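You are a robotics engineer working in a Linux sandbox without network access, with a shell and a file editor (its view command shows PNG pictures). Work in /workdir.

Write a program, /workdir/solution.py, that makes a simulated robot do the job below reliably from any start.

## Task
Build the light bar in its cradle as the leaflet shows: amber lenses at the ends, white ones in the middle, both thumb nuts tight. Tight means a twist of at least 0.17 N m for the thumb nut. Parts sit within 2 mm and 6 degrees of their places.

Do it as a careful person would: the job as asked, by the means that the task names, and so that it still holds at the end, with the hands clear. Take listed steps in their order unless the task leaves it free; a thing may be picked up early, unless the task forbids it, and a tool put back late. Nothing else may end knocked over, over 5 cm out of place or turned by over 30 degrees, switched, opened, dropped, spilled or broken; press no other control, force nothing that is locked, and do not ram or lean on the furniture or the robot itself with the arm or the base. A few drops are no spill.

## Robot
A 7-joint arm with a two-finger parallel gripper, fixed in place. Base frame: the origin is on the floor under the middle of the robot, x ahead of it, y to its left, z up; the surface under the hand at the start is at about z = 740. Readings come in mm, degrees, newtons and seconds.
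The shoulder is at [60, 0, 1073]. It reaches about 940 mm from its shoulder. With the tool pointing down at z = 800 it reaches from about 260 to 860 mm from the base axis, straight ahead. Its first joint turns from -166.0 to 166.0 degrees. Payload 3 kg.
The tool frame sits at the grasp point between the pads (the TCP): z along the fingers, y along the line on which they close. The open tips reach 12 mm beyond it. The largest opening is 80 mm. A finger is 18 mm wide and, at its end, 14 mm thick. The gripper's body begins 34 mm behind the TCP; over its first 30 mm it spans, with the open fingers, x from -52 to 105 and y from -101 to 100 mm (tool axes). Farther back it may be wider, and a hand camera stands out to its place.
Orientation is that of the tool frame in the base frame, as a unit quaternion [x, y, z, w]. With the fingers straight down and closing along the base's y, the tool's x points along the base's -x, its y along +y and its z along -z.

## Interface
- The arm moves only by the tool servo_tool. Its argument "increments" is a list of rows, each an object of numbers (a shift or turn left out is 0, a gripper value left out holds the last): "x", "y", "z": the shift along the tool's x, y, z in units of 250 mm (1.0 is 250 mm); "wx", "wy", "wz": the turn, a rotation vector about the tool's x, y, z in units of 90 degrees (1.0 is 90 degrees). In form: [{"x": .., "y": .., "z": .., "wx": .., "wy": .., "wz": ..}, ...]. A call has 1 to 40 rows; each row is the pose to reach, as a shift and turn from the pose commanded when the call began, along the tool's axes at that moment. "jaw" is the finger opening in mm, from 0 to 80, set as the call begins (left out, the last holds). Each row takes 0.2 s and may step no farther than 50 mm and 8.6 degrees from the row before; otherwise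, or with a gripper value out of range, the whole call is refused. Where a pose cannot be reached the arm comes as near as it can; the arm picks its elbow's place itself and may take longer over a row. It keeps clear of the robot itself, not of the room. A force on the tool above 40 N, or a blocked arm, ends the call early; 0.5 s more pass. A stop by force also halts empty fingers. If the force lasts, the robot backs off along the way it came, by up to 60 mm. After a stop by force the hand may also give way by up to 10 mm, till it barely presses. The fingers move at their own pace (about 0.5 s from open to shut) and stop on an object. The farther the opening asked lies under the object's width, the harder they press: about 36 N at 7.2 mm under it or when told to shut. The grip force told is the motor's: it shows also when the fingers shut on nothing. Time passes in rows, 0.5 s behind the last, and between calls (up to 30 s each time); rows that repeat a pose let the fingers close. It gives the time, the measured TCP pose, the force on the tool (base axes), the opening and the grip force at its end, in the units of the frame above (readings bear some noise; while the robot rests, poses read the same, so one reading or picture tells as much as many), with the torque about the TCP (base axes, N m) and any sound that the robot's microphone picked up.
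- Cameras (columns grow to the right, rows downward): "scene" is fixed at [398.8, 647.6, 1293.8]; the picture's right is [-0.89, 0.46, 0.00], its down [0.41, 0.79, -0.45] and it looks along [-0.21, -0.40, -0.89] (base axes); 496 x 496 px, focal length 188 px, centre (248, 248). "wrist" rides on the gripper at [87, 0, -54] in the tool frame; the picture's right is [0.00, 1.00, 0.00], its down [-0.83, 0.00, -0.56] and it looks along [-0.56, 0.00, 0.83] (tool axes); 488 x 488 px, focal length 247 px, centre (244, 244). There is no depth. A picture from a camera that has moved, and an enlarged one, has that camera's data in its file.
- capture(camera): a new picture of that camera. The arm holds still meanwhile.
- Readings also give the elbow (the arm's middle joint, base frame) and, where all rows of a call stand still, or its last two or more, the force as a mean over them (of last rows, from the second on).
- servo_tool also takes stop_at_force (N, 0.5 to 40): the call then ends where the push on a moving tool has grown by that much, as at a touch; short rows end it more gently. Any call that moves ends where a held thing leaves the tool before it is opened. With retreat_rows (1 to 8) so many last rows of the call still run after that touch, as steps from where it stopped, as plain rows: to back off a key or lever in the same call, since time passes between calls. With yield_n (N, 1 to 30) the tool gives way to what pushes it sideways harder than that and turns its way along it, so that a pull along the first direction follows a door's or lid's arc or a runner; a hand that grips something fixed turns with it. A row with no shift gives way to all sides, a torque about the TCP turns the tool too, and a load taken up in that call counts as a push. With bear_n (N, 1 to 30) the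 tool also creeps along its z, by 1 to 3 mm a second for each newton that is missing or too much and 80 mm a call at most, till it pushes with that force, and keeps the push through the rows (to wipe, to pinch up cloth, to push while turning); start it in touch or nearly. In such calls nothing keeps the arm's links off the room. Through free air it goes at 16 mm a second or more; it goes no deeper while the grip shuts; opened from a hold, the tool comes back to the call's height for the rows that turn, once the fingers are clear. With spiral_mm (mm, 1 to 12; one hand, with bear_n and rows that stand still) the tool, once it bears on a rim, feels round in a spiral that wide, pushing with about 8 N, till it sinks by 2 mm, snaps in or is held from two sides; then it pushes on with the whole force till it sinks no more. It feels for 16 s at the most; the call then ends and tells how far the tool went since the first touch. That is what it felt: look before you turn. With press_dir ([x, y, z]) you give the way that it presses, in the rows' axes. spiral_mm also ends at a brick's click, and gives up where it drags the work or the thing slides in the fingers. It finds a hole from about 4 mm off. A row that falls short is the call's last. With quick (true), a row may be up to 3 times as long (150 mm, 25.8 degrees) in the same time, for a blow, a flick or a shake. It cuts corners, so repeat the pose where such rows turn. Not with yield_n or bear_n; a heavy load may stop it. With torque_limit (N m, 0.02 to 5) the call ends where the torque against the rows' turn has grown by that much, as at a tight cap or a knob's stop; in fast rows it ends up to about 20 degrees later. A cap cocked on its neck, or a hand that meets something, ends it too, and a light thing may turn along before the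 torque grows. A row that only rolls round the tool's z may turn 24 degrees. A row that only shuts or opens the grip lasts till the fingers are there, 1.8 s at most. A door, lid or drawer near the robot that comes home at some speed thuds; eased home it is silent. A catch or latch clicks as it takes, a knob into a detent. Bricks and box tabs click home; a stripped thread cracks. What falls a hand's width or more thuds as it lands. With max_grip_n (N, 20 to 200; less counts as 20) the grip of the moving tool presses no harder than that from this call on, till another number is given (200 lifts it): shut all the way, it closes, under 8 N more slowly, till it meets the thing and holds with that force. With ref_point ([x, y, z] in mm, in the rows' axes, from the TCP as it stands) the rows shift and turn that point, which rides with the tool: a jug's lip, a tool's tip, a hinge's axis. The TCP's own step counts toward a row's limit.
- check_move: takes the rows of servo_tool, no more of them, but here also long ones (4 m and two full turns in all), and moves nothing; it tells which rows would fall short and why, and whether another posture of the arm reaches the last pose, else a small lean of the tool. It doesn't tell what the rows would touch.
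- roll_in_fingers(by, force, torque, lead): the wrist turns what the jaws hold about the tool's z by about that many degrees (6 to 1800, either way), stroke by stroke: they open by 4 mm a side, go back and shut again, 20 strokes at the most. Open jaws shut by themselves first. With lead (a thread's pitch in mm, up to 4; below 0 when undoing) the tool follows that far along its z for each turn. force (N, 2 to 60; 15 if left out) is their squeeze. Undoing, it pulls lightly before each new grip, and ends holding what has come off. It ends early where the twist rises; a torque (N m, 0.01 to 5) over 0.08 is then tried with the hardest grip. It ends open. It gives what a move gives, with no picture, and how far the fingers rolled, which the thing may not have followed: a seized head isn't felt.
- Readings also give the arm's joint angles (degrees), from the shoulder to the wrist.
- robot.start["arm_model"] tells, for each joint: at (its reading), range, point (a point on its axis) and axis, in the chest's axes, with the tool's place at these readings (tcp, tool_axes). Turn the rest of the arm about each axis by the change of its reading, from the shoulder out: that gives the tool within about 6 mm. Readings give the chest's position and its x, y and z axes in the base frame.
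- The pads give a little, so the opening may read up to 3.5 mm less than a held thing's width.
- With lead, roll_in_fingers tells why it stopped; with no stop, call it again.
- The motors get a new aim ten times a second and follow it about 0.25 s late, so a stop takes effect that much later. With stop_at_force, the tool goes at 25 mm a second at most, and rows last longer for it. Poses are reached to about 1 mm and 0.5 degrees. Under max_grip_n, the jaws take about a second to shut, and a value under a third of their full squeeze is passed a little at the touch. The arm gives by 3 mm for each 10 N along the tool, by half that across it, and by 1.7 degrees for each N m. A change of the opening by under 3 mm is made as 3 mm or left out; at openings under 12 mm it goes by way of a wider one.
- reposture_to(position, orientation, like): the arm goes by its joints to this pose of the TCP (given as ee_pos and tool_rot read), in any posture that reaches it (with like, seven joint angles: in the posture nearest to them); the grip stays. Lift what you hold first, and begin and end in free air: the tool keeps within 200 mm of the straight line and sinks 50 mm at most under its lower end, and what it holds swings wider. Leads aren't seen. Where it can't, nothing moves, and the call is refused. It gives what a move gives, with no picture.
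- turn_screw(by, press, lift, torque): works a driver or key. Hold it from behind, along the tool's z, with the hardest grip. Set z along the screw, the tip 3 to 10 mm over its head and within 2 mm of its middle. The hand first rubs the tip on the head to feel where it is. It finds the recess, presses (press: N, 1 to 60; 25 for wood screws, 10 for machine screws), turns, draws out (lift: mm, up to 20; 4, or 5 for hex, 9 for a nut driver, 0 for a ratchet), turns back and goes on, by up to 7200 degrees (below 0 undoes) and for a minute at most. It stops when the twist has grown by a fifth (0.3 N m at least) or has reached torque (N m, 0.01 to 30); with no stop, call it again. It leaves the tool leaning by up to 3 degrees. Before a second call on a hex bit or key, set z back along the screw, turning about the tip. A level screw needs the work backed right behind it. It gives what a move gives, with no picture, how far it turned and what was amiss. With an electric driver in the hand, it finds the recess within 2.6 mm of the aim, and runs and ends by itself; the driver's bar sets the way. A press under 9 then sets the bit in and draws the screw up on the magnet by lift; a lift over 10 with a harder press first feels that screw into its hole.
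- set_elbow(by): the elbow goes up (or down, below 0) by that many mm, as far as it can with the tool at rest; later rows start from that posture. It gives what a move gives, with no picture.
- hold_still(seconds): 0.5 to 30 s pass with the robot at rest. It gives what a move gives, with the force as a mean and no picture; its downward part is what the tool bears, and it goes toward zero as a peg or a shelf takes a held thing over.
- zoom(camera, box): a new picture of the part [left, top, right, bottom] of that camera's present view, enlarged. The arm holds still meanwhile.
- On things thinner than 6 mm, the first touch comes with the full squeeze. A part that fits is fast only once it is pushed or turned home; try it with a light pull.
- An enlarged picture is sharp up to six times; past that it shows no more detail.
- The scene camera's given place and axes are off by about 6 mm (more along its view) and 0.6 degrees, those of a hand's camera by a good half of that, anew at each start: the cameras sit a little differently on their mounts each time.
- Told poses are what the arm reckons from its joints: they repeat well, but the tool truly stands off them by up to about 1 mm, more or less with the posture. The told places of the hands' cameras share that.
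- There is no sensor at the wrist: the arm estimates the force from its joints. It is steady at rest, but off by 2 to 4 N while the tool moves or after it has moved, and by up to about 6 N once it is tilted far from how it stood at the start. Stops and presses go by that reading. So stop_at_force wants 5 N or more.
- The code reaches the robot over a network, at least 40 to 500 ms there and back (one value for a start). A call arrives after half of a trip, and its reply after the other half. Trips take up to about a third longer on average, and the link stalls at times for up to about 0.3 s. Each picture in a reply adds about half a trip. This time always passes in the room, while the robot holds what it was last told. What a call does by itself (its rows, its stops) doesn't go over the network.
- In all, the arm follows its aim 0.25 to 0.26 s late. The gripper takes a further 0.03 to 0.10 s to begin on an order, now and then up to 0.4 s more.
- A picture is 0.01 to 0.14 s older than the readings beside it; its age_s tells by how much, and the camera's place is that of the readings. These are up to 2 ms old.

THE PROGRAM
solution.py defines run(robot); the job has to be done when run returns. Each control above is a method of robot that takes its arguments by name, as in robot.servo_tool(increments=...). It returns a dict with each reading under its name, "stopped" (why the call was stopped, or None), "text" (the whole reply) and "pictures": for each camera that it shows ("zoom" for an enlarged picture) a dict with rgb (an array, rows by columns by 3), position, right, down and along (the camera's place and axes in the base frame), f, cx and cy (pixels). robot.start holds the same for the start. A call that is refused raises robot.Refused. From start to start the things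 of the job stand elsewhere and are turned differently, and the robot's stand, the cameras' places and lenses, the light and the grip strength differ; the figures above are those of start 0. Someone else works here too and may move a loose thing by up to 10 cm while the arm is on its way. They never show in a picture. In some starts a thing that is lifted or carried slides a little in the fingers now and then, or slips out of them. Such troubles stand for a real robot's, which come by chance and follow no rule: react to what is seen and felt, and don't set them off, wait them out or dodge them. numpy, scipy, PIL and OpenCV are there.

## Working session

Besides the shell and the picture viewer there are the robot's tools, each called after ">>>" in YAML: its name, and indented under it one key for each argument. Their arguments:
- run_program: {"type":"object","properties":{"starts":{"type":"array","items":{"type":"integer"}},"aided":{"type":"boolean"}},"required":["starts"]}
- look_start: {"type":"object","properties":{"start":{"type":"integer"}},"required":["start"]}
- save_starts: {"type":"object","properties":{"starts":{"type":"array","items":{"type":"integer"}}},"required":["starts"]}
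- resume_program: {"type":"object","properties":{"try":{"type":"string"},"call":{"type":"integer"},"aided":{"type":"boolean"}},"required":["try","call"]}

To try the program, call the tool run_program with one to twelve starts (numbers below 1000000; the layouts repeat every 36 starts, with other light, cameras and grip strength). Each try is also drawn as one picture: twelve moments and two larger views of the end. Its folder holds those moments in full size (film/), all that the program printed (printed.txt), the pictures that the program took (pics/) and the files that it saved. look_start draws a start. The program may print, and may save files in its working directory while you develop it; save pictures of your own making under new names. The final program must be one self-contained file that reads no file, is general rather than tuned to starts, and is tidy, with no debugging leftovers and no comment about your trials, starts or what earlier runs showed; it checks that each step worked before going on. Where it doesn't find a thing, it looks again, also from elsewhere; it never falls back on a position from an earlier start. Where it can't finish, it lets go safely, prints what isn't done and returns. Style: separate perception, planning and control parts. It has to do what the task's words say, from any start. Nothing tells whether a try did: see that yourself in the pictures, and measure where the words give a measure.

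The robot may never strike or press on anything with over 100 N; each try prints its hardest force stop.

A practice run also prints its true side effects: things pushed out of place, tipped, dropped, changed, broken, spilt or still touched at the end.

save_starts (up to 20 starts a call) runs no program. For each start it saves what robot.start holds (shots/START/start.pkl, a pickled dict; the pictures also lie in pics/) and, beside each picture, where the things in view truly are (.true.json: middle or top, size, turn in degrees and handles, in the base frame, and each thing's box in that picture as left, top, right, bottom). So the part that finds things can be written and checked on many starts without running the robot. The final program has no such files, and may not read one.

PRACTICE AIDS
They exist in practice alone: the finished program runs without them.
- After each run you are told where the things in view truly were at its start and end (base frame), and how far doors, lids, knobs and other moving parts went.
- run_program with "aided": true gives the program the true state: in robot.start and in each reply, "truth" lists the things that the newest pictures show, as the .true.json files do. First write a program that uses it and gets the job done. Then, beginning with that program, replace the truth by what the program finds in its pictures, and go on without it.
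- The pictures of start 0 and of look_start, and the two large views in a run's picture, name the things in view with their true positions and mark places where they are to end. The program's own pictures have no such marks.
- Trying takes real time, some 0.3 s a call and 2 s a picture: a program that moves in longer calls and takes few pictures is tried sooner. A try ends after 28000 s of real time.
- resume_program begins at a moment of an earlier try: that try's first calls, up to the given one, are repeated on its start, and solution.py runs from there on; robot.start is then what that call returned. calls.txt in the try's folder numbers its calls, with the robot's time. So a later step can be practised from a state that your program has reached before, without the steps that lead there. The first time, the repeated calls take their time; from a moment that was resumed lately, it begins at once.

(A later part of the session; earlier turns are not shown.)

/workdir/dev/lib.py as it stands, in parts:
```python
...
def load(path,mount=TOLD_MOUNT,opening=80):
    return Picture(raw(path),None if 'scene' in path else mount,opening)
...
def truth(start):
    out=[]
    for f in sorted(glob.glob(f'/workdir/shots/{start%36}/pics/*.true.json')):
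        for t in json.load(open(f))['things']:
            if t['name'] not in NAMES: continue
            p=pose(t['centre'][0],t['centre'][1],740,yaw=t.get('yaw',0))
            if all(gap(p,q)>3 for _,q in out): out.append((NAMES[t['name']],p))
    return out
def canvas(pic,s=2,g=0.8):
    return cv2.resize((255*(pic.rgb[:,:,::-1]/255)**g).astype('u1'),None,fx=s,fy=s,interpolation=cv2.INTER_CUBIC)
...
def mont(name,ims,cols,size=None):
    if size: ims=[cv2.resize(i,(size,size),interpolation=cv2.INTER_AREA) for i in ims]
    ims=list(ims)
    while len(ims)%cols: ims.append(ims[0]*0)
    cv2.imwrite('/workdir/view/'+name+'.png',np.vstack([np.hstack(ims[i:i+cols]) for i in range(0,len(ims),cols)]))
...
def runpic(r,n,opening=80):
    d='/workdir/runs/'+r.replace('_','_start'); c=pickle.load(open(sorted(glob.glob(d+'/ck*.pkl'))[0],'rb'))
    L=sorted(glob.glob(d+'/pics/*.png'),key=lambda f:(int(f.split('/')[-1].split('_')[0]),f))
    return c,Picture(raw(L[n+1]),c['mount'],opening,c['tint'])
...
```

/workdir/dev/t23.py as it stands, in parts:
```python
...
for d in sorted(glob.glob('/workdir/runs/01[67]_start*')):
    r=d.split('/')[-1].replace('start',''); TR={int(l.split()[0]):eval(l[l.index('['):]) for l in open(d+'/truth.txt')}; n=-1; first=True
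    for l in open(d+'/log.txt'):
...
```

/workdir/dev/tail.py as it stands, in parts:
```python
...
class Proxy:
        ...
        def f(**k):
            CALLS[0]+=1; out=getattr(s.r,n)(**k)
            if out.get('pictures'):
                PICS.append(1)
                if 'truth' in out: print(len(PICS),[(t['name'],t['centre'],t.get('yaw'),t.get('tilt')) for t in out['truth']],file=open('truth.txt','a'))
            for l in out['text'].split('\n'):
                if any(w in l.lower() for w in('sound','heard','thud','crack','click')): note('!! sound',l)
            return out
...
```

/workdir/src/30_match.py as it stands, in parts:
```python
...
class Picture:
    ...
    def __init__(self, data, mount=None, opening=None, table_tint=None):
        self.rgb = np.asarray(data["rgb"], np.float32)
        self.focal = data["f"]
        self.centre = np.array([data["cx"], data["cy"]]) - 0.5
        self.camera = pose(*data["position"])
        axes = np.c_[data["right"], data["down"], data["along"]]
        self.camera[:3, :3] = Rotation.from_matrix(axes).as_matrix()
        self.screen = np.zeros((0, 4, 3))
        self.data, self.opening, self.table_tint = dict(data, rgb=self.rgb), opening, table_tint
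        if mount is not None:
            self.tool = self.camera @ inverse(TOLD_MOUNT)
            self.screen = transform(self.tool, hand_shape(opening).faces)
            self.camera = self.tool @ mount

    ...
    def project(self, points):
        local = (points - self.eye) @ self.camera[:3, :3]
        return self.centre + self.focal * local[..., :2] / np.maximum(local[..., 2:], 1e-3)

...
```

>>> run_program:
  starts: [14,19,23,24,26,28,29,32,33,18,31]
  aided: true

```text
start 14: the program ran to its end; ended at 1237 s after 665 calls; force stops 0; side effects: none; picture: runs/023_start14/film.png
truly, at the start (base frame, mm): finned heat sink middle [216.0, 305.0, 776.0], turned -50.0 degrees; driver block middle [509.0, 239.0, 753.0], turned 160.0 degrees; square led module middle [85.0, 565.0, 747.0], turned -104.0 degrees; square reflector middle [-55.0, 554.0, 748.0], turned 134.0 degrees; amber lens middle [637.0, 153.0, 746.0], turned 127.0 degrees; square led module middle [178.0, 648.0, 747.0], turned -166.0 degrees; square reflector middle [4.0, 634.0, 748.0], turned 65.0 degrees; white lens middle [477.0, 127.0, 746.0], turned -132.0 degrees; square led module middle [287.0, 609.0, 747.0], turned 133.0 degrees; square reflector middle [76.0, 444.0, 748.0], turned -13.0 degrees; white lens middle [578.0, 119.0, 746.0], turned 31.0 degrees; square led module middle [43.0, 706.0, 747.0], turned -126.0 degrees; square reflector middle [197.0, 758.0, 748.0], turned 56.0 degrees; amber lens middle [706.0, 213.0, 746.0], turned 82.0 degrees; window cover middle [422.0, 466.0, 759.0], turned -44.0 degrees; end block middle [373.0, 144.0, 758.0], turned -115.0 degrees
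truly, at the end (base frame, mm): finned heat sink middle [327.0, 398.0, 782.0], turned -45.0 degrees; driver block middle [327.0, 397.0, 783.0], turned -45.0 degrees; square led module middle [395.0, 329.0, 777.0], turned 135.0 degrees; square reflector middle [359.0, 366.0, 788.0], turned -45.0 degrees; amber lens middle [396.0, 330.0, 798.0], turned 135.0 degrees; square led module middle [294.0, 429.0, 777.0], turned 135.0 degrees; square reflector middle [295.0, 430.0, 788.0], turned -45.0 degrees; white lens middle [295.0, 430.0, 798.0], turned -45.0 degrees; square reflector middle [258.0, 466.0, 788.0], turned 135.0 degrees; white lens middle [359.0, 366.0, 798.0], turned -45.0 degrees; square led module middle [359.0, 366.0, 777.0], turned -45.0 degrees; square reflector middle [395.0, 329.0, 788.0], turned -135.0 degrees; amber lens middle [258.0, 466.0, 798.0], turned -45.0 degrees; window cover middle [422.0, 466.0, 759.0], turned -44.0 degrees; end block middle [351.0, 165.0, 751.0], turned 9.0 degrees; end block middle [247.0, 606.0, 751.0], turned 142.0 degrees
reflector at -45 mm: the part slipped out of the fingers
end block at +137 mm: the part slipped out of the fingers
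end block at +137 mm: the fingers did not close on the part
end block at +137 mm: the fingers did not close on the part
end block at +137 mm: the fingers did not close on the part
end block at +137 mm: the fingers did not close on the part
end block at +137 mm: the fingers did not close on the part
end block at +137 mm: the fingers did not close on the part
end block at +137 mm: the fingers did not close on the part
end block at +137 mm: the fingers did not close on the part
Stopped: the end block at +137 mm could not be fitted. Not done: end block at +137 mm, window cover, thumb nut at -137 mm, thumb nut at +137 mm.

start 19: the program ran to its end; ended at 839 s after 410 calls; force stops 0; side effects: none; picture: runs/023_start19/film.png
truly, at the start (base frame, mm): finned heat sink middle [331.0, 114.0, 776.0], turned -94.0 degrees; driver block middle [404.0, -211.0, 753.0], turned 103.0 degrees; square led module middle [510.0, 417.0, 747.0], turned 87.0 degrees; square reflector middle [307.0, 363.0, 748.0], turned 41.0 degrees; amber lens middle [405.0, -287.0, 746.0], turned 178.0 degrees; square led module middle [575.0, 343.0, 747.0], turned -172.0 degrees; square reflector middle [448.0, 530.0, 748.0], turned 154.0 degrees; white lens middle [320.0, -227.0, 746.0], turned 45.0 degrees; square led module middle [787.0, 426.0, 747.0], turned 46.0 degrees; square reflector middle [309.0, 435.0, 748.0], turned 104.0 degrees; white lens middle [481.0, -191.0, 746.0], turned 42.0 degrees; square led module middle [447.0, 403.0, 747.0], turned 99.0 degrees; square reflector middle [345.0, 549.0, 748.0], turned 168.0 degrees; amber lens middle [570.0, -287.0, 746.0], turned -141.0 degrees; window cover middle [600.0, 100.0, 759.0], turned 94.0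 degrees; end block middle [409.0, -128.0, 758.0], turned -168.0 degrees
truly, at the end (base frame, mm): finned heat sink middle [462.0, 101.0, 782.0], turned -90.0 degrees; driver block middle [463.0, 101.0, 783.0], turned 90.0 degrees; square led module middle [463.0, 146.0, 777.0], turned 90.0 degrees; square reflector middle [307.0, 363.0, 748.0], turned 41.0 degrees; square led module middle [462.0, 198.0, 777.0], turned -90.0 degrees; square reflector middle [448.0, 530.0, 748.0], turned 154.0 degrees; square led module middle [462.0, 55.0, 777.0], turned 90.0 degrees; square reflector middle [309.0, 435.0, 748.0], turned 104.0 degrees; square led module middle [352.0, 177.0, 747.0], turned 0.0 degrees; square reflector middle [345.0, 549.0, 748.0], turned 168.0 degrees; window cover middle [600.0, 100.0, 759.0], turned 94.0 degrees
LED module at +45 mm: the part slipped out of the fingers
LED module at +97 mm: the part slipped out of the fingers
LED module at +97 mm: the part slipped out of the fingers
LED module at +97 mm: the part slipped out of the fingers
LED module at +97 mm: the part slipped out of the fingers
Stopped: the LED module at +97 mm could not be fitted. Not done: LED module at +97 mm, reflector at -97 mm, reflector at -45 mm, reflector at +45 mm, reflector at +97 mm, amber lens at -97 mm, white lens at -45 mm, white lens at +45 mm, amber lens at +97 mm, end block at -137 mm, end block at +137 mm, window cover, thumb nut at -137 mm, thumb nut at +137 mm.

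start 23: the program ran to its end; ended at 1214 s after 972 calls; force stops 0; side effects: none; picture: runs/023_start23/film.png
truly, at the start (base frame, mm): finned heat sink middle [341.0, 35.0, 776.0], turned 104.0 degrees; driver block middle [335.0, -211.0, 753.0], turned 89.0 degrees; square led module middle [359.0, 256.0, 747.0], turned -90.0 degrees; square reflector middle [301.0, 420.0, 748.0], turned 151.0 degrees; amber lens middle [325.0, -281.0, 746.0], turned -90.0 degrees; square led module middle [390.0, 426.0, 747.0], turned -56.0 degrees; square reflector middle [592.0, 255.0, 748.0], turned -29.0 degrees; white lens middle [350.0, -412.0, 746.0], turned 140.0 degrees; square led module middle [363.0, 506.0, 747.0], turned 20.0 degrees; square reflector middle [610.0, 485.0, 748.0], turned -134.0 degrees; white lens middle [514.0, -340.0, 746.0], turned -68.0 degrees; square led module middle [709.0, 311.0, 747.0], turned -23.0 degrees; square reflector middle [590.0, 395.0, 748.0], turned -63.0 degrees; amber lens middle [609.0, -360.0, 746.0], turned -84.0 degrees; window cover middle [590.0, 40.0, 759.0], turned -90.0 degrees; end block middle [418.0, -271.0, 758.0], turned -53.0 degrees
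truly, at the end (base frame, mm): finned heat sink middle [462.0, 50.0, 782.0], turned 90.0 degrees; amber lens middle [462.0, -47.0, 798.0], turned -90.0 degrees; white lens middle [463.0, 5.0, 798.0], turned -90.0 degrees; white lens middle [464.0, 95.0, 798.0], turned 0.0 degrees; amber lens middle [461.0, 147.0, 798.0], turned 90.0 degrees; window cover middle [463.0, 50.0, 790.0], turned 90.0 degrees; end block middle [463.0, -87.0, 788.0], turned -90.0 degrees; end block middle [463.0, 187.0, 788.0], turned 90.0 degrees; thumb nut middle [462.0, 187.0, 820.0], turned -99.0 degrees; thumb nut middle [368.0, -248.0, 751.0], turned -139.0 degrees
end block at -137 mm: the part slipped out of the fingers
window cover: the part slipped out of the fingers
thumb nut at -137 mm: the part slipped out of the fingers
thumb nut at +137 mm: the part slipped out of the fingers
thumb nut at +137 mm: no thumb nut can be got at
thumb nut at +137 mm: no thumb nut can be got at
thumb nut at +137 mm: no thumb nut can be got at
thumb nut at +137 mm: no thumb nut can be got at
thumb nut at +137 mm: no thumb nut can be got at
thumb nut at +137 mm: no thumb nut can be got at
thumb nut at +137 mm: no thumb nut can be got at
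thumb nut at +137 mm: no thumb nut can be got at
thumb nut at +137 mm: no thumb nut can be got at
Stopped: the thumb nut at +137 mm could not be fitted. Not done: thumb nut at +137 mm.

start 24: the program ran to its end; ended at 989 s after 605 calls; force stops 0; side effects: none; picture: runs/023_start24/film.png
truly, at the start (base frame, mm): finned heat sink middle [419.0, 148.0, 776.0], turned -83.0 degrees; driver block middle [404.0, -65.0, 753.0], turned -179.0 degrees; square led module middle [461.0, 358.0, 747.0], turned -63.0 degrees; square reflector middle [406.0, 451.0, 748.0], turned 57.0 degrees; amber lens middle [431.0, -289.0, 746.0], turned 161.0 degrees; square led module middle [539.0, 384.0, 747.0], turned 45.0 degrees; square reflector middle [689.0, 405.0, 748.0], turned 101.0 degrees; white lens middle [402.0, -160.0, 746.0], turned -133.0 degrees; square led module middle [553.0, 575.0, 747.0], turned 166.0 degrees; square reflector middle [509.0, 509.0, 748.0], turned -165.0 degrees; white lens middle [559.0, -242.0, 746.0], turned -13.0 degrees; square led module middle [665.0, 474.0, 747.0], turned 22.0 degrees; square reflector middle [430.0, 575.0, 748.0], turned 36.0 degrees; amber lens middle [827.0, -115.0, 746.0], turned 107.0 degrees; window cover middle [680.0, 186.0, 759.0], turned -97.0 degrees; end block middle [491.0, -187.0, 758.0], turned 143.0 degrees
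truly, at the end (base frame, mm): finned heat sink middle [562.0, 151.0, 782.0], turned -90.0 degrees; driver block middle [562.0, 150.0, 783.0], turned 90.0 degrees; square led module middle [563.0, 106.0, 777.0], turned -90.0 degrees; square reflector middle [563.0, 248.0, 788.0], turned 180.0 degrees; amber lens middle [563.0, 248.0, 798.0], turned 0.0 degrees; square led module middle [562.0, 196.0, 777.0], turned -90.0 degrees; square reflector middle [563.0, 196.0, 788.0], turned 90.0 degrees; white lens middle [464.0, 72.0, 746.0], turned 54.0 degrees; square led module middle [563.0, 248.0, 777.0], turned 90.0 degrees; square reflector middle [499.0, 39.0, 761.0], turned 70.0 degrees; white lens middle [563.0, 196.0, 798.0], turned 90.0 degrees; square led module middle [563.0, 53.0, 777.0], turned -90.0 degrees; square reflector middle [563.0, 53.0, 788.0], turned 180.0 degrees; amber lens middle [827.0, -115.0, 746.0], turned 107.0 degrees; window cover middle [680.0, 186.0, 759.0], turned -97.0 degrees; end block middle [491.0, -187.0, 758.0], turned 143.0 degrees
LED module at -97 mm: the part slipped out of the fingers
LED module at -45 mm: the fingers did not close on the part
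reflector at +97 mm: the part slipped out of the fingers
white lens at -45 mm: the part slipped out of the fingers
white lens at -45 mm: the part slipped out of the fingers
white lens at +45 mm: the part slipped out of the fingers
white lens at +45 mm: the part slipped out of the fingers
white lens at +45 mm: no white lens can be got at
white lens at +45 mm: no white lens can be got at
white lens at +45 mm: no white lens can be got at
white lens at +45 mm: no white lens can be got at
white lens at +45 mm: no white lens can be got at
white lens at +45 mm: no white lens can be got at
white lens at +45 mm: no white lens can be got at
white lens at +45 mm: no white lens can be got at
Stopped: the white lens at +45 mm could not be fitted. Not done: white lens at +45 mm, amber lens at +97 mm, end block at -137 mm, end block at +137 mm, window cover, thumb nut at -137 mm, thumb nut at +137 mm.

start 26: the program ran to its end; ended at 463 s after 257 calls; force stops 0; side effects: none; picture: runs/023_start26/film.png
truly, at the start (base frame, mm): finned heat sink middle [245.0, 348.0, 776.0], turned -44.0 degrees; driver block middle [303.0, 192.0, 753.0], turned 38.0 degrees; square led module middle [-32.0, 624.0, 747.0], turned 1.0 degrees; square reflector middle [-33.0, 525.0, 748.0], turned 157.0 degrees; amber lens middle [618.0, 234.0, 746.0], turned -56.0 degrees; square led module middle [317.0, 761.0, 747.0], turned 110.0 degrees; square reflector middle [26.0, 754.0, 748.0], turned -26.0 degrees; white lens middle [450.0, 120.0, 746.0], turned -29.0 degrees; square led module middle [89.0, 585.0, 747.0], turned -22.0 degrees; square reflector middle [90.0, 490.0, 748.0], turned 57.0 degrees; white lens middle [578.0, 144.0, 746.0], turned 114.0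 degrees; square led module middle [136.0, 776.0, 747.0], turned 20.0 degrees; square reflector middle [186.0, 727.0, 748.0], turned 129.0 degrees; amber lens middle [665.0, 305.0, 746.0], turned 45.0 degrees; window cover middle [390.0, 499.0, 759.0], turned 146.0 degrees; end block middle [662.0, 76.0, 758.0], turned -180.0 degrees
truly, at the end (base frame, mm): finned heat sink middle [327.0, 398.0, 782.0], turned -45.0 degrees; driver block middle [327.0, 398.0, 783.0], turned -45.0 degrees; square led module middle [258.0, 467.0, 777.0], turned 135.0 degrees; square reflector middle [231.0, 372.0, 748.0], turned 136.0 degrees; amber lens middle [618.0, 234.0, 746.0], turned -56.0 degrees; square led module middle [395.0, 329.0, 777.0], turned -45.0 degrees; square reflector middle [294.0, 430.0, 788.0], turned 45.0 degrees; white lens middle [450.0, 120.0, 746.0], turned -29.0 degrees; square led module middle [294.0, 430.0, 777.0], turned -45.0 degrees; square reflector middle [258.0, 467.0, 788.0], turned -135.0 degrees; white lens middle [578.0, 144.0, 746.0], turned 114.0 degrees; square led module middle [359.0, 366.0, 777.0], turned 135.0 degrees; square reflector middle [359.0, 366.0, 788.0], turned -45.0 degrees; amber lens middle [665.0, 305.0, 746.0], turned 45.0 degrees; window cover middle [390.0, 499.0, 759.0], turned 146.0 degrees; end block middle [662.0, 76.0, 758.0], turned -180.0 degrees
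reflector at -97 mm: the part slipped out of the fingers
reflector at -45 mm: the part slipped out of the fingers
Stopped: no reflector is to be found. Not done: reflector at +97 mm, amber lens at -97 mm, white lens at -45 mm, white lens at +45 mm, amber lens at +97 mm, end block at -137 mm, end block at +137 mm, window cover, thumb nut at -137 mm, thumb nut at +137 mm.

start 28: the program ran to its end; ended at 588 s after 292 calls; force stops 0; side effects: none; picture: runs/023_start28/film.png
truly, at the start (base frame, mm): finned heat sink middle [343.0, 37.0, 776.0], turned -78.0 degrees; driver block middle [359.0, -196.0, 753.0], turned -21.0 degrees; square led module middle [575.0, 267.0, 747.0], turned 35.0 degrees; square reflector middle [303.0, 379.0, 748.0], turned 121.0 degrees; amber lens middle [407.0, -316.0, 746.0], turned 180.0 degrees; square led module middle [397.0, 498.0, 747.0], turned 85.0 degrees; square reflector middle [321.0, 235.0, 748.0], turned -168.0 degrees; white lens middle [281.0, -244.0, 746.0], turned 177.0 degrees; square led module middle [653.0, 378.0, 747.0], turned 63.0 degrees; square reflector middle [572.0, 454.0, 748.0], turned -59.0 degrees; white lens middle [431.0, -188.0, 746.0], turned 75.0 degrees; square led module middle [390.0, 405.0, 747.0], turned -117.0 degrees; square reflector middle [491.0, 293.0, 748.0], turned -134.0 degrees; amber lens middle [703.0, -224.0, 746.0], turned -121.0 degrees; window cover middle [572.0, 52.0, 759.0], turned -85.0 degrees; end block middle [337.0, -369.0, 758.0], turned -85.0 degrees
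truly, at the end (base frame, mm): finned heat sink middle [462.0, 51.0, 782.0], turned -90.0 degrees; amber lens middle [463.0, -46.0, 798.0], turned -180.0 degrees; white lens middle [461.0, 97.0, 798.0], turned -91.0 degrees; white lens middle [462.0, 5.0, 798.0], turned -93.0 degrees; amber lens middle [462.0, 147.0, 798.0], turned 90.0 degrees; window cover middle [462.0, 51.0, 790.0], turned 90.0 degrees; end block middle [462.0, 188.0, 788.0], turned -90.0 degrees; thumb nut middle [462.0, 188.0, 820.0], turned -19.0 degrees; thumb nut middle [462.0, -86.0, 820.0], turned -87.0 degrees; leaflet middle [799.0, 115.0, 873.0], turned -86.0 degrees
window cover: the part slipped out of the fingers
The light bar is built and both thumb nuts are tight.

start 29: the program ran to its end; ended at 642 s after 283 calls; force stops 0; side effects: none; picture: runs/023_start29/film.png
truly, at the start (base frame, mm): finned heat sink middle [188.0, 366.0, 776.0], turned -53.0 degrees; driver block middle [394.0, 186.0, 753.0], turned 36.0 degrees; square led module middle [215.0, 720.0, 747.0], turned -114.0 degrees; square reflector middle [-91.0, 595.0, 748.0], turned -38.0 degrees; amber lens middle [529.0, 175.0, 746.0], turned 157.0 degrees; square led module middle [6.0, 518.0, 747.0], turned 87.0 degrees; square reflector middle [-19.0, 656.0, 748.0], turned 133.0 degrees; white lens middle [429.0, 126.0, 746.0], turned -36.0 degrees; square led module middle [114.0, 661.0, 747.0], turned -140.0 degrees; square reflector middle [-79.0, 694.0, 748.0], turned -125.0 degrees; white lens middle [607.0, 347.0, 746.0], turned 130.0 degrees; square led module middle [190.0, 801.0, 747.0], turned 66.0 degrees; square reflector middle [39.0, 808.0, 748.0], turned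 -16.0 degrees; amber lens middle [552.0, 281.0, 746.0], turned 98.0 degrees; window cover middle [341.0, 553.0, 759.0], turned -46.0 degrees; end block middle [520.0, 351.0, 758.0], turned 114.0 degrees
truly, at the end (base frame, mm): amber lens middle [325.0, 400.0, 798.0], turned 135.0 degrees; white lens middle [224.0, 500.0, 798.0], turned 44.0 degrees; white lens middle [288.0, 436.0, 798.0], turned -46.0 degrees; amber lens middle [188.0, 538.0, 798.0], turned -45.0 degrees; window cover middle [257.0, 469.0, 790.0], turned 135.0 degrees; thumb nut middle [160.0, 565.0, 820.0], turned 92.0 degrees; thumb nut middle [353.0, 371.0, 820.0], turned 44.0 degrees; leaflet middle [505.0, 704.0, 873.0], turned -43.0 degrees
LED module at -45 mm: the part slipped out of the fingers
window cover: the part slipped out of the fingers
The light bar is built and both thumb nuts are tight.

start 32: the program ran to its end; ended at 733 s after 366 calls; force stops 0; side effects: none; picture: runs/023_start32/film.png
truly, at the start (base frame, mm): finned heat sink middle [414.0, 19.0, 776.0], turned -94.0 degrees; driver block middle [532.0, -383.0, 753.0], turned -88.0 degrees; square led module middle [535.0, 442.0, 747.0], turned -73.0 degrees; square reflector middle [392.0, 509.0, 748.0], turned 160.0 degrees; amber lens middle [489.0, -234.0, 746.0], turned -89.0 degrees; square led module middle [571.0, 267.0, 747.0], turned 4.0 degrees; square reflector middle [615.0, 402.0, 748.0], turned 148.0 degrees; white lens middle [410.0, -259.0, 746.0], turned -95.0 degrees; square led module middle [462.0, 223.0, 747.0], turned 171.0 degrees; square reflector middle [485.0, 329.0, 748.0], turned 122.0 degrees; white lens middle [675.0, -208.0, 746.0], turned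 86.0 degrees; square led module middle [646.0, 292.0, 747.0], turned 58.0 degrees; square reflector middle [718.0, 389.0, 748.0], turned -157.0 degrees; amber lens middle [792.0, -261.0, 746.0], turned 100.0 degrees; window cover middle [681.0, 49.0, 759.0], turned -89.0 degrees; end block middle [584.0, -212.0, 758.0], turned 176.0 degrees
truly, at the end (base frame, mm): finned heat sink middle [562.0, 50.0, 782.0], turned -90.0 degrees; white lens middle [563.0, 5.0, 798.0], turned 180.0 degrees; amber lens middle [563.0, -47.0, 798.0], turned -90.0 degrees; window cover middle [563.0, 50.0, 790.0], turned 90.0 degrees; end block middle [563.0, -87.0, 788.0], turned 90.0 degrees; thumb nut middle [562.0, -87.0, 820.0], turned 35.0 degrees; leaflet middle [830.0, 56.0, 873.0], turned -91.0 degrees
LED module at -45 mm: the part slipped out of the fingers
reflector at -97 mm: the part slipped out of the fingers
reflector at +45 mm: the part slipped out of the fingers
reflector at +45 mm: the part slipped out of the fingers
white lens at -45 mm: the part slipped out of the fingers
white lens at +45 mm: the part slipped out of the fingers
The light bar is built and both thumb nuts are tight.

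start 33: the program ran to its end; ended at 1294 s after 711 calls; force stops 0; side effects: none; picture: runs/023_start33/film.png
truly, at the start (base frame, mm): finned heat sink middle [153.0, -283.0, 776.0], turned -137.0 degrees; driver block middle [228.0, -638.0, 753.0], turned -41.0 degrees; square led module middle [468.0, 54.0, 747.0], turned -114.0 degrees; square reflector middle [454.0, -53.0, 748.0], turned -138.0 degrees; amber lens middle [121.0, -441.0, 746.0], turned -39.0 degrees; square led module middle [328.0, -119.0, 747.0], turned 180.0 degrees; square reflector middle [694.0, -134.0, 748.0], turned 111.0 degrees; white lens middle [-41.0, -475.0, 746.0], turned -167.0 degrees; square led module middle [577.0, -206.0, 747.0], turned -36.0 degrees; square reflector middle [669.0, -8.0, 748.0], turned 107.0 degrees; white lens middle [49.0, -464.0, 746.0], turned 28.0 degrees; square led module middle [666.0, -241.0, 747.0], turned -140.0 degrees; square reflector middle [366.0, -52.0, 748.0], turned -54.0 degrees; amber lens middle [219.0, -538.0, 746.0], turned 53.0 degrees; window cover middle [455.0, -379.0, 759.0], turned -139.0 degrees; end block middle [289.0, -518.0, 758.0], turned -94.0 degrees
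truly, at the end (base frame, mm): finned heat sink middle [363.0, -291.0, 782.0], turned -135.0 degrees; driver block middle [363.0, -291.0, 783.0], turned -135.0 degrees; square led module middle [395.0, -259.0, 777.0], turned -135.0 degrees; square reflector middle [395.0, -260.0, 788.0], turned -135.0 degrees; amber lens middle [295.0, -359.0, 798.0], turned -45.0 degrees; square led module middle [331.0, -323.0, 777.0], turned 45.0 degrees; square reflector middle [294.0, -359.0, 788.0], turned 45.0 degrees; white lens middle [396.0, -260.0, 798.0], turned -135.0 degrees; square led module middle [431.0, -223.0, 777.0], turned 45.0 degrees; square reflector middle [431.0, -223.0, 788.0], turned 45.0 degrees; white lens middle [331.0, -323.0, 798.0], turned -135.0 degrees; square led module middle [294.0, -359.0, 777.0], turned -135.0 degrees; square reflector middle [331.0, -322.0, 788.0], turned 135.0 degrees; amber lens middle [431.0, -224.0, 798.0], turned -135.0 degrees; window cover middle [455.0, -379.0, 759.0], turned -139.0 degrees; end block middle [328.0, -535.0, 751.0], turned 48.0 degrees
heat sink: the part slipped out of the fingers
LED module at -97 mm: the part slipped out of the fingers
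amber lens at +97 mm: the part slipped out of the fingers
amber lens at +97 mm: no amber lens can be got at
amber lens at +97 mm: no amber lens can be got at
amber lens at +97 mm: the part slipped out of the fingers
end block at -137 mm: the part slipped out of the fingers
end block at +137 mm: the part slipped out of the fingers
end block at +137 mm: the part slipped out of the fingers
end block at +137 mm: no end block can be got at
end block at +137 mm: no end block can be got at
end block at +137 mm: no end block can be got at
end block at +137 mm: no end block can be got at
end block at +137 mm: no end block can be got at
end block at +137 mm: no end block can be got at
end block at +137 mm: no end block can be got at
end block at +137 mm: no end block can be got at
Stopped: the end block at +137 mm could not be fitted. Not done: end block at +137 mm, window cover, thumb nut at -137 mm, thumb nut at +137 mm.

start 18: the program ran to its end; ended at 830 s after 436 calls; force stops 0; side effects: none; picture: runs/023_start18/film.png
truly, at the start (base frame, mm): finned heat sink middle [227.0, 317.0, 776.0], turned -32.0 degrees; driver block middle [624.0, 143.0, 753.0], turned 30.0 degrees; square led module middle [22.0, 458.0, 747.0], turned 169.0 degrees; square reflector middle [-40.0, 519.0, 748.0], turned 44.0 degrees; amber lens middle [513.0, 134.0, 746.0], turned -76.0 degrees; square led module middle [96.0, 558.0, 747.0], turned 161.0 degrees; square reflector middle [-31.0, 619.0, 748.0], turned 121.0 degrees; white lens middle [563.0, 61.0, 746.0], turned 176.0 degrees; square led module middle [154.0, 653.0, 747.0], turned 39.0 degrees; square reflector middle [245.0, 782.0, 748.0], turned -177.0 degrees; white lens middle [558.0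, 371.0, 746.0], turned -51.0 degrees; square led module middle [23.0, 715.0, 747.0], turned 68.0 degrees; square reflector middle [109.0, 748.0, 748.0], turned 67.0 degrees; amber lens middle [722.0, 367.0, 746.0], turned -65.0 degrees; window cover middle [371.0, 569.0, 759.0], turned -43.0 degrees; end block middle [473.0, 282.0, 758.0], turned 63.0 degrees
truly, at the end (base frame, mm): 
heat sink: the part slipped out of the fingers
LED module at -97 mm: the part slipped out of the fingers
LED module at -45 mm: the part slipped out of the fingers
LED module at -45 mm: the part slipped out of the fingers
LED module at -45 mm: the part slipped out of the fingers
LED module at +45 mm: the part slipped out of the fingers
Stopped: the LED module at +45 mm could not be fitted. Not done: LED module at +45 mm, LED module at +97 mm, reflector at -97 mm, reflector at -45 mm, reflector at +45 mm, reflector at +97 mm, amber lens at -97 mm, white lens at -45 mm, white lens at +45 mm, amber lens at +97 mm, end block at -137 mm, end block at +137 mm, window cover, thumb nut at -137 mm, thumb nut at +137 mm.

start 31: the program ran to its end; ended at 2160 s after 1450 calls; force stops 0; side effects: none; picture: runs/023_start31/film.png
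truly, at the start (base frame, mm): finned heat sink middle [190.0, 319.0, 776.0], turned -41.0 degrees; driver block middle [491.0, 212.0, 753.0], turned 79.0 degrees; square led module middle [138.0, 625.0, 747.0], turned 28.0 degrees; square reflector middle [-12.0, 559.0, 748.0], turned -102.0 degrees; amber lens middle [492.0, 77.0, 746.0], turned 124.0 degrees; square led module middle [324.0, 657.0, 747.0], turned -124.0 degrees; square reflector middle [69.0, 707.0, 748.0], turned 25.0 degrees; white lens middle [567.0, -11.0, 746.0], turned -65.0 degrees; square led module middle [72.0, 473.0, 747.0], turned 56.0 degrees; square reflector middle [150.0, 739.0, 748.0], turned -77.0 degrees; white lens middle [693.0, 153.0, 746.0], turned -73.0 degrees; square led module middle [204.0, 822.0, 747.0], turned 94.0 degrees; square reflector middle [321.0, 781.0, 748.0], turned 171.0 degrees; amber lens middle [561.0, 150.0, 746.0], turned -163.0 degrees; window cover middle [443.0, 468.0, 759.0], turned 119.0 degrees; end block middle [705.0, 292.0, 758.0], turned -103.0 degrees
truly, at the end (base frame, mm): finned heat sink middle [327.0, 398.0, 782.0], turned -45.0 degrees; driver block middle [326.0, 398.0, 783.0], turned 135.0 degrees; square reflector middle [258.0, 467.0, 788.0], turned 45.0 degrees; amber lens middle [459.0, 273.0, 755.0], turned 142.0 degrees; square led module middle [358.0, 366.0, 777.0], turned 136.0 degrees; square reflector middle [295.0, 429.0, 788.0], turned 44.0 degrees; white lens middle [358.0, 367.0, 798.0], turned -44.0 degrees; square reflector middle [358.0, 367.0, 788.0], turned 46.0 degrees; white lens middle [295.0, 429.0, 798.0], turned 135.0 degrees; square led module middle [395.0, 330.0, 777.0], turned 135.0 degrees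; square reflector middle [395.0, 330.0, 788.0], turned 135.0 degrees; amber lens middle [258.0, 467.0, 798.0], turned 45.0 degrees; window cover middle [443.0, 468.0, 759.0], turned 119.0 degrees; end block middle [705.0, 292.0, 758.0], turned -103.0 degrees; end block middle [463.0, 136.0, 758.0], turned -33.0 degrees; thumb nut middle [599.0, 260.0, 746.0], turned -158.0 degrees
LED module at -45 mm: the part slipped out of the fingers
LED module at +45 mm: the part slipped out of the fingers
LED module at +97 mm: the part slipped out of the fingers
amber lens at -97 mm: the part slipped out of the fingers
white lens at -45 mm: the part slipped out of the fingers
white lens at +45 mm: the part slipped out of the fingers
amber lens at +97 mm: the fingers did not close on the part
amber lens at +97 mm: the part slipped out of the fingers
amber lens at +97 mm: no amber lens can be got at
amber lens at +97 mm: no amber lens can be got at
amber lens at +97 mm: no amber lens can be got at
amber lens at +97 mm: no amber lens can be got at
amber lens at +97 mm: no amber lens can be got at
amber lens at +97 mm: no amber lens can be got at
amber lens at +97 mm: no amber lens can be got at
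amber lens at +97 mm: no amber lens can be got at
Stopped: the amber lens at +97 mm could not be fitted. Not done: amber lens at +97 mm, end block at -137 mm, end block at +137 mm, window cover, thumb nut at -137 mm, thumb nut at +137 mm.
```

```bash
cd /workdir/runs; ls -d *_start14; for d in $(ls -dt *_start* | head -11 | sort); do echo "$d"; grep '!!\| stray ' $d/log.txt | grep -v 'sound\|slipped\|look again' | awk '{k=$1 $3; if(k!=p) print; p=k}' | sed 's/np.float64//g; s/\.0\([],]\)/\1/g' | cut -c1-160 | head -16; done
```

```text
022_start14
023_start14
023_start14
[118 p48] !! DROP reflector 30 {'([-96, 1, 42], 135, 0)', '([-48, 64, 1], 135, 0)'}
[235 p90] !! DROP end block 23 {'([182, -148, 4], 9, 90)', '([-137, -0, 42], -45, 0)'}
[254 p99] stray [430.17 292.16 788.62 -41.59  14.71 128.72] [(0.51), (0.5)]
[263 p101] !! trouble the fingers did not close on the part
[273 p106] !! no approach True [429.9  298.22 785.19 -29.21  16.62 133.92]
[362 p172] stray [218.95 500.54 796.97  54.36 -22.65 125.91] [(0.37), (0.51)]
[373 p175] !! no approach True [215.02 496.15 789.1   64.61 -13.96 117.96]
[388 p181] !! park [248.8  602.92 740.13]
[395 p183] !! no approach True [253.65 598.24 740.     0.     0.   139.95]
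[480 p247] stray [347.4  399.76 789.93 -20.57 -15.18  42.44] [(0.51), (0.41)]
[485 p248] !! trouble the fingers did not close on the part
[497 p253] !! trouble the fingers did not close on the part
[509 p258] !! trouble the fingers did not close on the part
[521 p263] !! trouble the fingers did not close on the part
[533 p268] !! trouble the fingers did not close on the part
[545 p273] !! trouble the fingers did not close on the part
023_start18
[38 p20] !! DROP heat sink 3 {'([0, 0, 36], -45, 0)'}
[63 p28] !! DROP LED module 56 {'([-113, -54, 15], -69, 34)', '([-226, -50, 1], 161, 0)'}
[74 p34] stray [173.01 478.92 756.01  18.12 -35.29 103.11] [(0.92), (0.94)]
[91 p39] !! stop [-19.65  30.47   3.28  -0.25   0.06  -0.  ] ['ee_pos: [223.3, 457.8, 832.5]', 'force: [-1.1, -0.2, 1.2]', 'torque: [-0.17, -0.18, 0]', 'gripper
[117 p49] !! DROP LED module 52 {'([-97, 1, 31], 135, 0)', '([-84, -66, 1], -45, 0)'}
[128 p55] stray [152.72 464.24 747.7  -16.13   7.18 120.42] [(0.76), (0.75)]
[133 p56] !! park [ 96.07 415.61 739.85]
[148 p60] !! DROP LED module 17 {'([-55, 20, 33], 150, 13)', '([-97, 1, 31], 135, 0)'}
[167 p69] stray [264.15 484.93 772.78   9.03  15.25 149.45] [(0.85), (0.9)]
[190 p76] !! DROP LED module 9 {'([46, -9, 32], 125, 173)', '([-44, 1, 31], -45, 0)'}
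[209 p85] stray [316.9  394.94 775.85  -2.73  -8.73 125.14] [(0.74), (0.73)]
[218 p88] !! not in
[222 p90] !! not in
[226 p92] !! not in
[230 p94] !! not in
[243 p98] !! not in
023_start19
[36 p20] !! not in
[87 p38] !! DROP LED module 54 {'([23, -115, 1], -76, 0)', '([-46, 1, 31], 90, 0)'}
[111 p47] !! park [352.03 175.17 740.18]
[126 p51] !! DROP LED module 38 {'([45, -0, 31], 90, 0)', '([54, -56, 2], -88, 175)'}
[229 p124] stray [406.07  46.23 745.99  -3.29  -3.39  91.56] [(0.82), (0.82)]
[234 p125] !! park [352.03 175.17 740.18]
[249 p129] !! DROP LED module 6 {'([95, -7, 33], -88, 171)', '([45, -0, 31], 90, 0)'}
[268 p138] stray [454.94   4.06 775.46  -5.23  -4.1   92.03] [(0.76), (0.8)]
[277 p141] !! not in
[281 p143] !! not in
[285 p145] !! not in
[289 p147] !! not in
[304 p151] !! DROP LED module 3 {'([45, -0, 31], 90, 0)', '([96, -1, 33], -90, 165)'}
[323 p160] stray [461.74   3.97 777.37 -11.8  -11.66  89.25] [(0.77), (0.78)]
[332 p163] !! not in
[336 p165] !! not in
023_start23
[192 p74] !! stop [332.65 -36.38  21.73   0.1    0.07  81.69] ['ee_pos: [499.1, -145.6, 851.9]', 'force: [0.8, -0.6, 0.1]', 'torque: [-0.13, 0.16, 0.01]', 'grip
[236 p90] !! DROP window cover 13 {'([-1, 13, 78], 104, 0)'}
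[255 p99] stray [474.35  49.9  806.11   1.55   2.   103.99] [(0.88), (0.83)]
[277 p106] !! DROP thumb nut 19 {'([-133, 15, 68], 127, 0)', '([317, 195, -1], -42, 0)'}
[296 p115] stray [476.61 182.58 809.66  -0.01   2.91  -0.13] [(0.63), (0.59)]
[317 p122] !! DROP thumb nut 21 {'([-137, -0, 74], -99, 0)', '([298, -95, 4], -139, 90)'}
[344 p136] !! no approach True [ 371.7  -247.28  739.8    -0.01   -0.     14.18]
[378 p159] !! no approach True [ 368.03 -248.05  740.09    0.     -0.01   -0.  ]
[412 p182] !! no approach True [ 367.89 -247.54  740.02    0.01    0.01   14.18]
[418 p186] !! trouble no thumb nut can be got at
[431 p192] !! no approach True [ 368.02 -247.04  746.79   12.63   -1.23   32.67]
[465 p215] !! no approach True [ 367.7  -248.04  740.09    0.02    0.     14.18]
[474 p220] !! no approach True [ 368.62 -247.56  739.92   -0.01   -0.     14.18]
[480 p224] !! trouble no thumb nut can be got at
[489 p229] !! no approach True [ 366.6  -246.53  739.91   -0.02    0.01   14.18]
[498 p234] !! no approach True [ 368.56 -248.64  740.09   -0.03    0.02   14.18]
023_start24
[60 p28] !! DROP LED module 38 {'([-119, -122, -0], -36, 0)', '([-233, -24, 0], 45, 0)'}
[91 p40] !! trouble the fingers did not close on the part
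[176 p71] !! DROP reflector 31 {'([46, 0, 41], -180, 0)', '([112, -64, 14], 70, 90)'}
[195 p80] stray [561.18 109.35 790.47  10.12  -2.25   0.79] [(0.51), (0.51)]
[229 p91] !! DROP white lens 47 {'([393, -4, -1], -13, 0)', '([-77, -52, 3], -1, 15)'}
[247 p98] !! DROP white lens 25 {'([-77, -52, 3], -1, 15)', '([-30, -15, 56], -90, 0)'}
[266 p107] stray [548.52 181.17 797.76   0.15   0.13   0.12] [(0.77), (0.78)]
[281 p112] !! no approach True [507.81 227.9  740.38   0.03   0.    88.81]
[299 p119] !! DROP white lens 24 {'([41, -109, -1], -76, 0)', '([-45, 0, 51], 90, 0)'}
[325 p129] !! DROP white lens 34 {'([-45, 0, 51], 90, 0)', '([79, -99, -1], 54, 180)'}
[343 p137] !! no approach True [466.33  73.28 740.28  -0.01   0.04  54.03]
[352 p142] !! no approach True [464.99  72.46 740.42  -0.01  -0.05  54.22]
[361 p147] !! no approach True [464.76  72.35 740.41  -0.01  -0.05  54.15]
[367 p151] !! trouble no white lens can be got at
[376 p156] !! no approach True [464.79  72.48 740.44  -0.01  -0.05  54.19]
[385 p161] !! no approach True [465.03  72.53 740.31  -0.    -0.05  54.05]
023_start26
[107 p44] !! DROP reflector 7 {'([-332, 133, 2], 129, 0)', '([-97, 1, 42], -135, 0)'}
[120 p48] !! DROP reflector 31 {'([-97, 1, 42], -135, 0)', '([-49, -86, 2], 136, 180)'}
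[138 p56] !! no approach True [230.99 372.22 740.39   0.03   0.02  46.31]
023_start28
[63 p30] !! no approach True [397.53 498.72 739.99   0.03   0.01  85.1 ]
[97 p43] !! park [611.73 375.36 740.01]
[241 p92] !! DROP window cover 47 {'([4, 50, 60], 174, 23)'}
[252 p98] stray [508.65  52.97 788.63  22.08 -25.17 169.23] [(0.89), (0.85)]
[272 p105] !! not in
023_start29
[67 p30] !! stop [-147.55  130.53   30.84   -0.17   -0.19   40.41] ['ee_pos: [27.5, 512, 806.2]', 'force: [-0.1, 1.2, 0.9]', 'torque: [-0.2, 0.05, -0.02]', 'gri
[237 p90] !! DROP window cover 50 {'([10, 53, 59], -148, 21)'}
[248 p96] stray [293.93 499.05 788.05   8.44  19.11  29.9 ] [(0.86), (0.82)]
023_start31
[71 p32] !! DROP LED module 7 {'([-50, -6, 36], -46, 15)', '([-97, 1, 31], 135, 0)'}
[90 p41] stray [288.42 427.95 775.29  -7.2  -16.86 133.37] [(0.86), (0.85)]
[112 p48] !! DROP LED module 7 {'([39, 11, 35], 138, 10)', '([-46, 1, 31], -45, 0)'}
[131 p57] stray [360.67 376.71 774.65   9.86   6.55 138.07] [(0.85), (0.83)]
[148 p62] !! stop [-318.02 -156.18  -22.86   13.94    0.27  -80.5 ] ['ee_pos: [274.1, 669.3, 806.5]', 'force: [-1.2, -0.1, -1]', 'torque: [0.11, -0.13, 0.05]', 
[207 p83] !! park [237.8  697.21 740.15]
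[234 p91] !! DROP amber lens 39 {'([-67, -131, -0], -18, 0)', '([343, -109, 0], 124, 0)'}
[272 p105] !! DROP white lens 33 {'([1, 14, 56], -40, 0)', '([459, -119, 0], -65, 0)'}
[291 p114] stray [337.02 405.67 796.19  -0.1    0.43  49.82] [(0.78), (0.74)]
[314 p121] !! DROP white lens 57 {'([83, 11, 57], -44, 0)', '([-45, 1, 52], 135, 0)'}
[325 p127] stray [392.4  345.42 796.4   -0.65   0.09  46.34] [(0.82), (0.73)]
[341 p132] !! trouble the fingers did not close on the part
[359 p139] !! DROP amber lens 54 {'([182, 6, 9], 142, 152)', '([-98, 1, 52], 45, 0)'}
[378 p150] !! no approach True [460.12 271.34 739.89  -0.     0.01  54.39]
[422 p181] !! no approach True [461.34 271.29 740.93   0.    -0.05  46.25]
[431 p186] !! no approach True [459.2  270.82 740.19  -0.    -0.    64.25]
023_start32
[65 p30] !! stop [-109.6   -65.91   -3.34    0.16   -0.14    0.03] ['ee_pos: [628.4, 205, 840.3]', 'force: [1, 1.6, 0]', 'torque: [-0.12, 0.04, -0.12]', 'grippe
[100 p43] !! park [572.56 299.81 739.95]
[126 p51] !! DROP reflector 4 {'([-97, -1, 42], -90, 0)', '([-279, -78, 2], 122, 0)'}
[145 p57] !! stop [  94.94  174.53   -0.32   -0.2    -0.19 -145.84] ['ee_pos: [487.6, 306.4, 806.3]', 'force: [0.3, 1.7, -0.2]', 'torque: [-0.18, -0.05, 0.03]',
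[158 p62] !! stop [-67.58  40.98  -0.74   0.04  -0.3  -81.75] ['ee_pos: [485.5, 245.3, 806.7]', 'force: [2.1, 1.4, -0.6]', 'torque: [-0.1, 0.19, 0.09]', 'grippe
[163 p64] !! DROP reflector 48 {'([-97, -1, 42], -90, 0)', '([-208, -77, 2], 53, 0)'}
[174 p70] stray [486.81 257.36 740.69   0.08   0.1   53.57] [(0.58), (0.59)]
[219 p85] !! DROP white lens 49 {'([309, -153, -0], -95, 0)', '([6, 12, 56], 89, 0)'}
[230 p91] stray [575.64  44.29 797.15   0.85  -0.02  88.54] [(0.65), (0.65)]
[254 p98] !! DROP white lens 13 {'([-7, 68, -0], 88, 0)', '([-45, 0, 52], -90, 0)'}
[325 p123] !! park [652.53  49.8  740.07]
023_start33
[32 p18] !! stop [ 0.68  0.06 -0.02  0.17  0.2   0.06] ['ee_pos: [362.8, -290.4, 814.5]', 'force: [-1.3, -1.4, 0.5]', 'torque: [0.02, -0.4, 0.02]', 'gripper_wid
[51 p27] stray [ 342.88 -294.06  759.06    0.07   -0.39   44.5 ] [(0.88), (0.9)]
[79 p36] !! stop [-193.47   67.82   30.19   -0.12    0.09   71.34] ['ee_pos: [519.4, -37.1, 805.9]', 'force: [-0.2, 0.5, 0.2]', 'torque: [-0.22, -0.1, 0.01]', '
[220 p87] !! DROP amber lens 58 {'([-97, 1, 52], -135, 0)', '([158, -52, 9], -121, 42)'}
[234 p93] !! no approach True [ 216.11 -366.54  739.28    0.07   -0.04   59.49]
[243 p98] !! no approach True [ 212.15 -366.2   739.88    0.01    0.     49.44]
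[256 p104] !! no approach True [ 220.71 -367.37  734.64   -2.29   -6.36   60.87]
[262 p108] !! trouble no amber lens can be got at
[271 p113] !! no approach True [ 211.78 -366.24  739.87    0.02   -0.     48.66]
[280 p118] !! no approach True [ 212.23 -366.09  739.86    0.02    0.     49.57]
[289 p123] !! no approach True [ 214.03 -366.25  740.     -0.      0.     56.51]
[295 p127] !! trouble no amber lens can be got at
[304 p132] !! no approach True [ 213.93 -365.85  739.97   -0.01    0.     57.08]
[313 p137] !! no approach True [ 213.97 -366.03  739.98   -0.02    0.01   57.39]
[329 p143] !! stop [ -70.49  -58.11    4.51    2.37   -5.85 -107.91] ['ee_pos: [208.8, -361.2, 851.3]', 'force: [-0.3, 0.2, 1.6]', 'torque: [-0.14, -0.16, 0.07]
[340 p149] stray [ 210.56 -370.31  749.23  -30.81  -26.78   79.21] [(0.79), (0.75)]
```

```bash
cd /workdir/dev && cat > t25.py <<'E'
from lib import *
CASES=[('023_19','square led module',(406,46)),('023_18','square led module',(353,372)),('023_24','white lens',(464,72)),('023_26','square reflector',(231,372)),('023_24','square reflector',(499,39)),('023_14','end block',(351,165)),('023_33','end block',(328,-535)),('023_14','end block',(247,606)),('023_23','thumb nut',(368,-248)),('022_34','amber lens',(514,-2)),('023_31','amber lens',(459,273))]
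ims=[]
for r,name,xy in CASES:
    d='/workdir/runs/'+r.replace('_','_start'); L=sorted(glob.glob(d+'/pics/*.json'),key=lambda f:(int(f.split('/')[-1].split('_')[0]),f)); L=[f for f in L if 'true' not in f]; best=(0,)
    for l in open(d+'/truth.txt'):
        n=int(l.split()[0])
        for t in eval(l[l.index('['):]):
            if t[0]==name and t[3] and t[3]>60 and (r=='023_18' or np.hypot(*(np.array(t[1][:2])-xy))<12):
                j=json.load(open(L[n+1])); sc=min(j['f'],900)/np.linalg.norm(np.array(j['position'])-t[1])
                if sc>best[0]: best=(sc,n,t)
    if not best[0]: print(r,'none'); continue
    _,p=runpic(r,best[1]); u=p.project(np.array(best[2][1])); h=45*p.focal/np.linalg.norm(p.eye-best[2][1]); print(r,best[1:])
    ims.append(cv2.resize(cv2.getRectSubPix(canvas(p,1),(int(2*h),int(2*h)),tuple(map(float,u))),(300,300),interpolation=cv2.INTER_CUBIC))
mont('a',ims,4)
E
python3 t25.py
```

```text
023_19 (125, ('square led module', [406.0, 46.0, 748.0], -88.0, 175))
023_18 (57, ('square led module', [97.0, 415.0, 773.0], -45.0, 180))
023_24 (180, ('white lens', [464.0, 72.0, 746.0], 54.0, 180))
023_26 (67, ('square reflector', [231.0, 372.0, 748.0], 136.0, 180))
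023_24 (137, ('square reflector', [499.0, 39.0, 761.0], 70.0, 90))
023_14 (92, ('end block', [351.0, 165.0, 751.0], 9.0, 90))
023_33 (195, ('end block', [328.0, -535.0, 751.0], 48.0, 90))
023_14 (183, ('end block', [247.0, 606.0, 751.0], 142.0, 90))
023_23 (321, ('thumb nut', [368.0, -248.0, 751.0], -139.0, 90))
022_34 (76, ('amber lens', [514.0, -2.0, 760.0], 113.0, 130))
023_31 (450, ('amber lens', [459.0, 273.0, 755.0], 142.0, 152))
```

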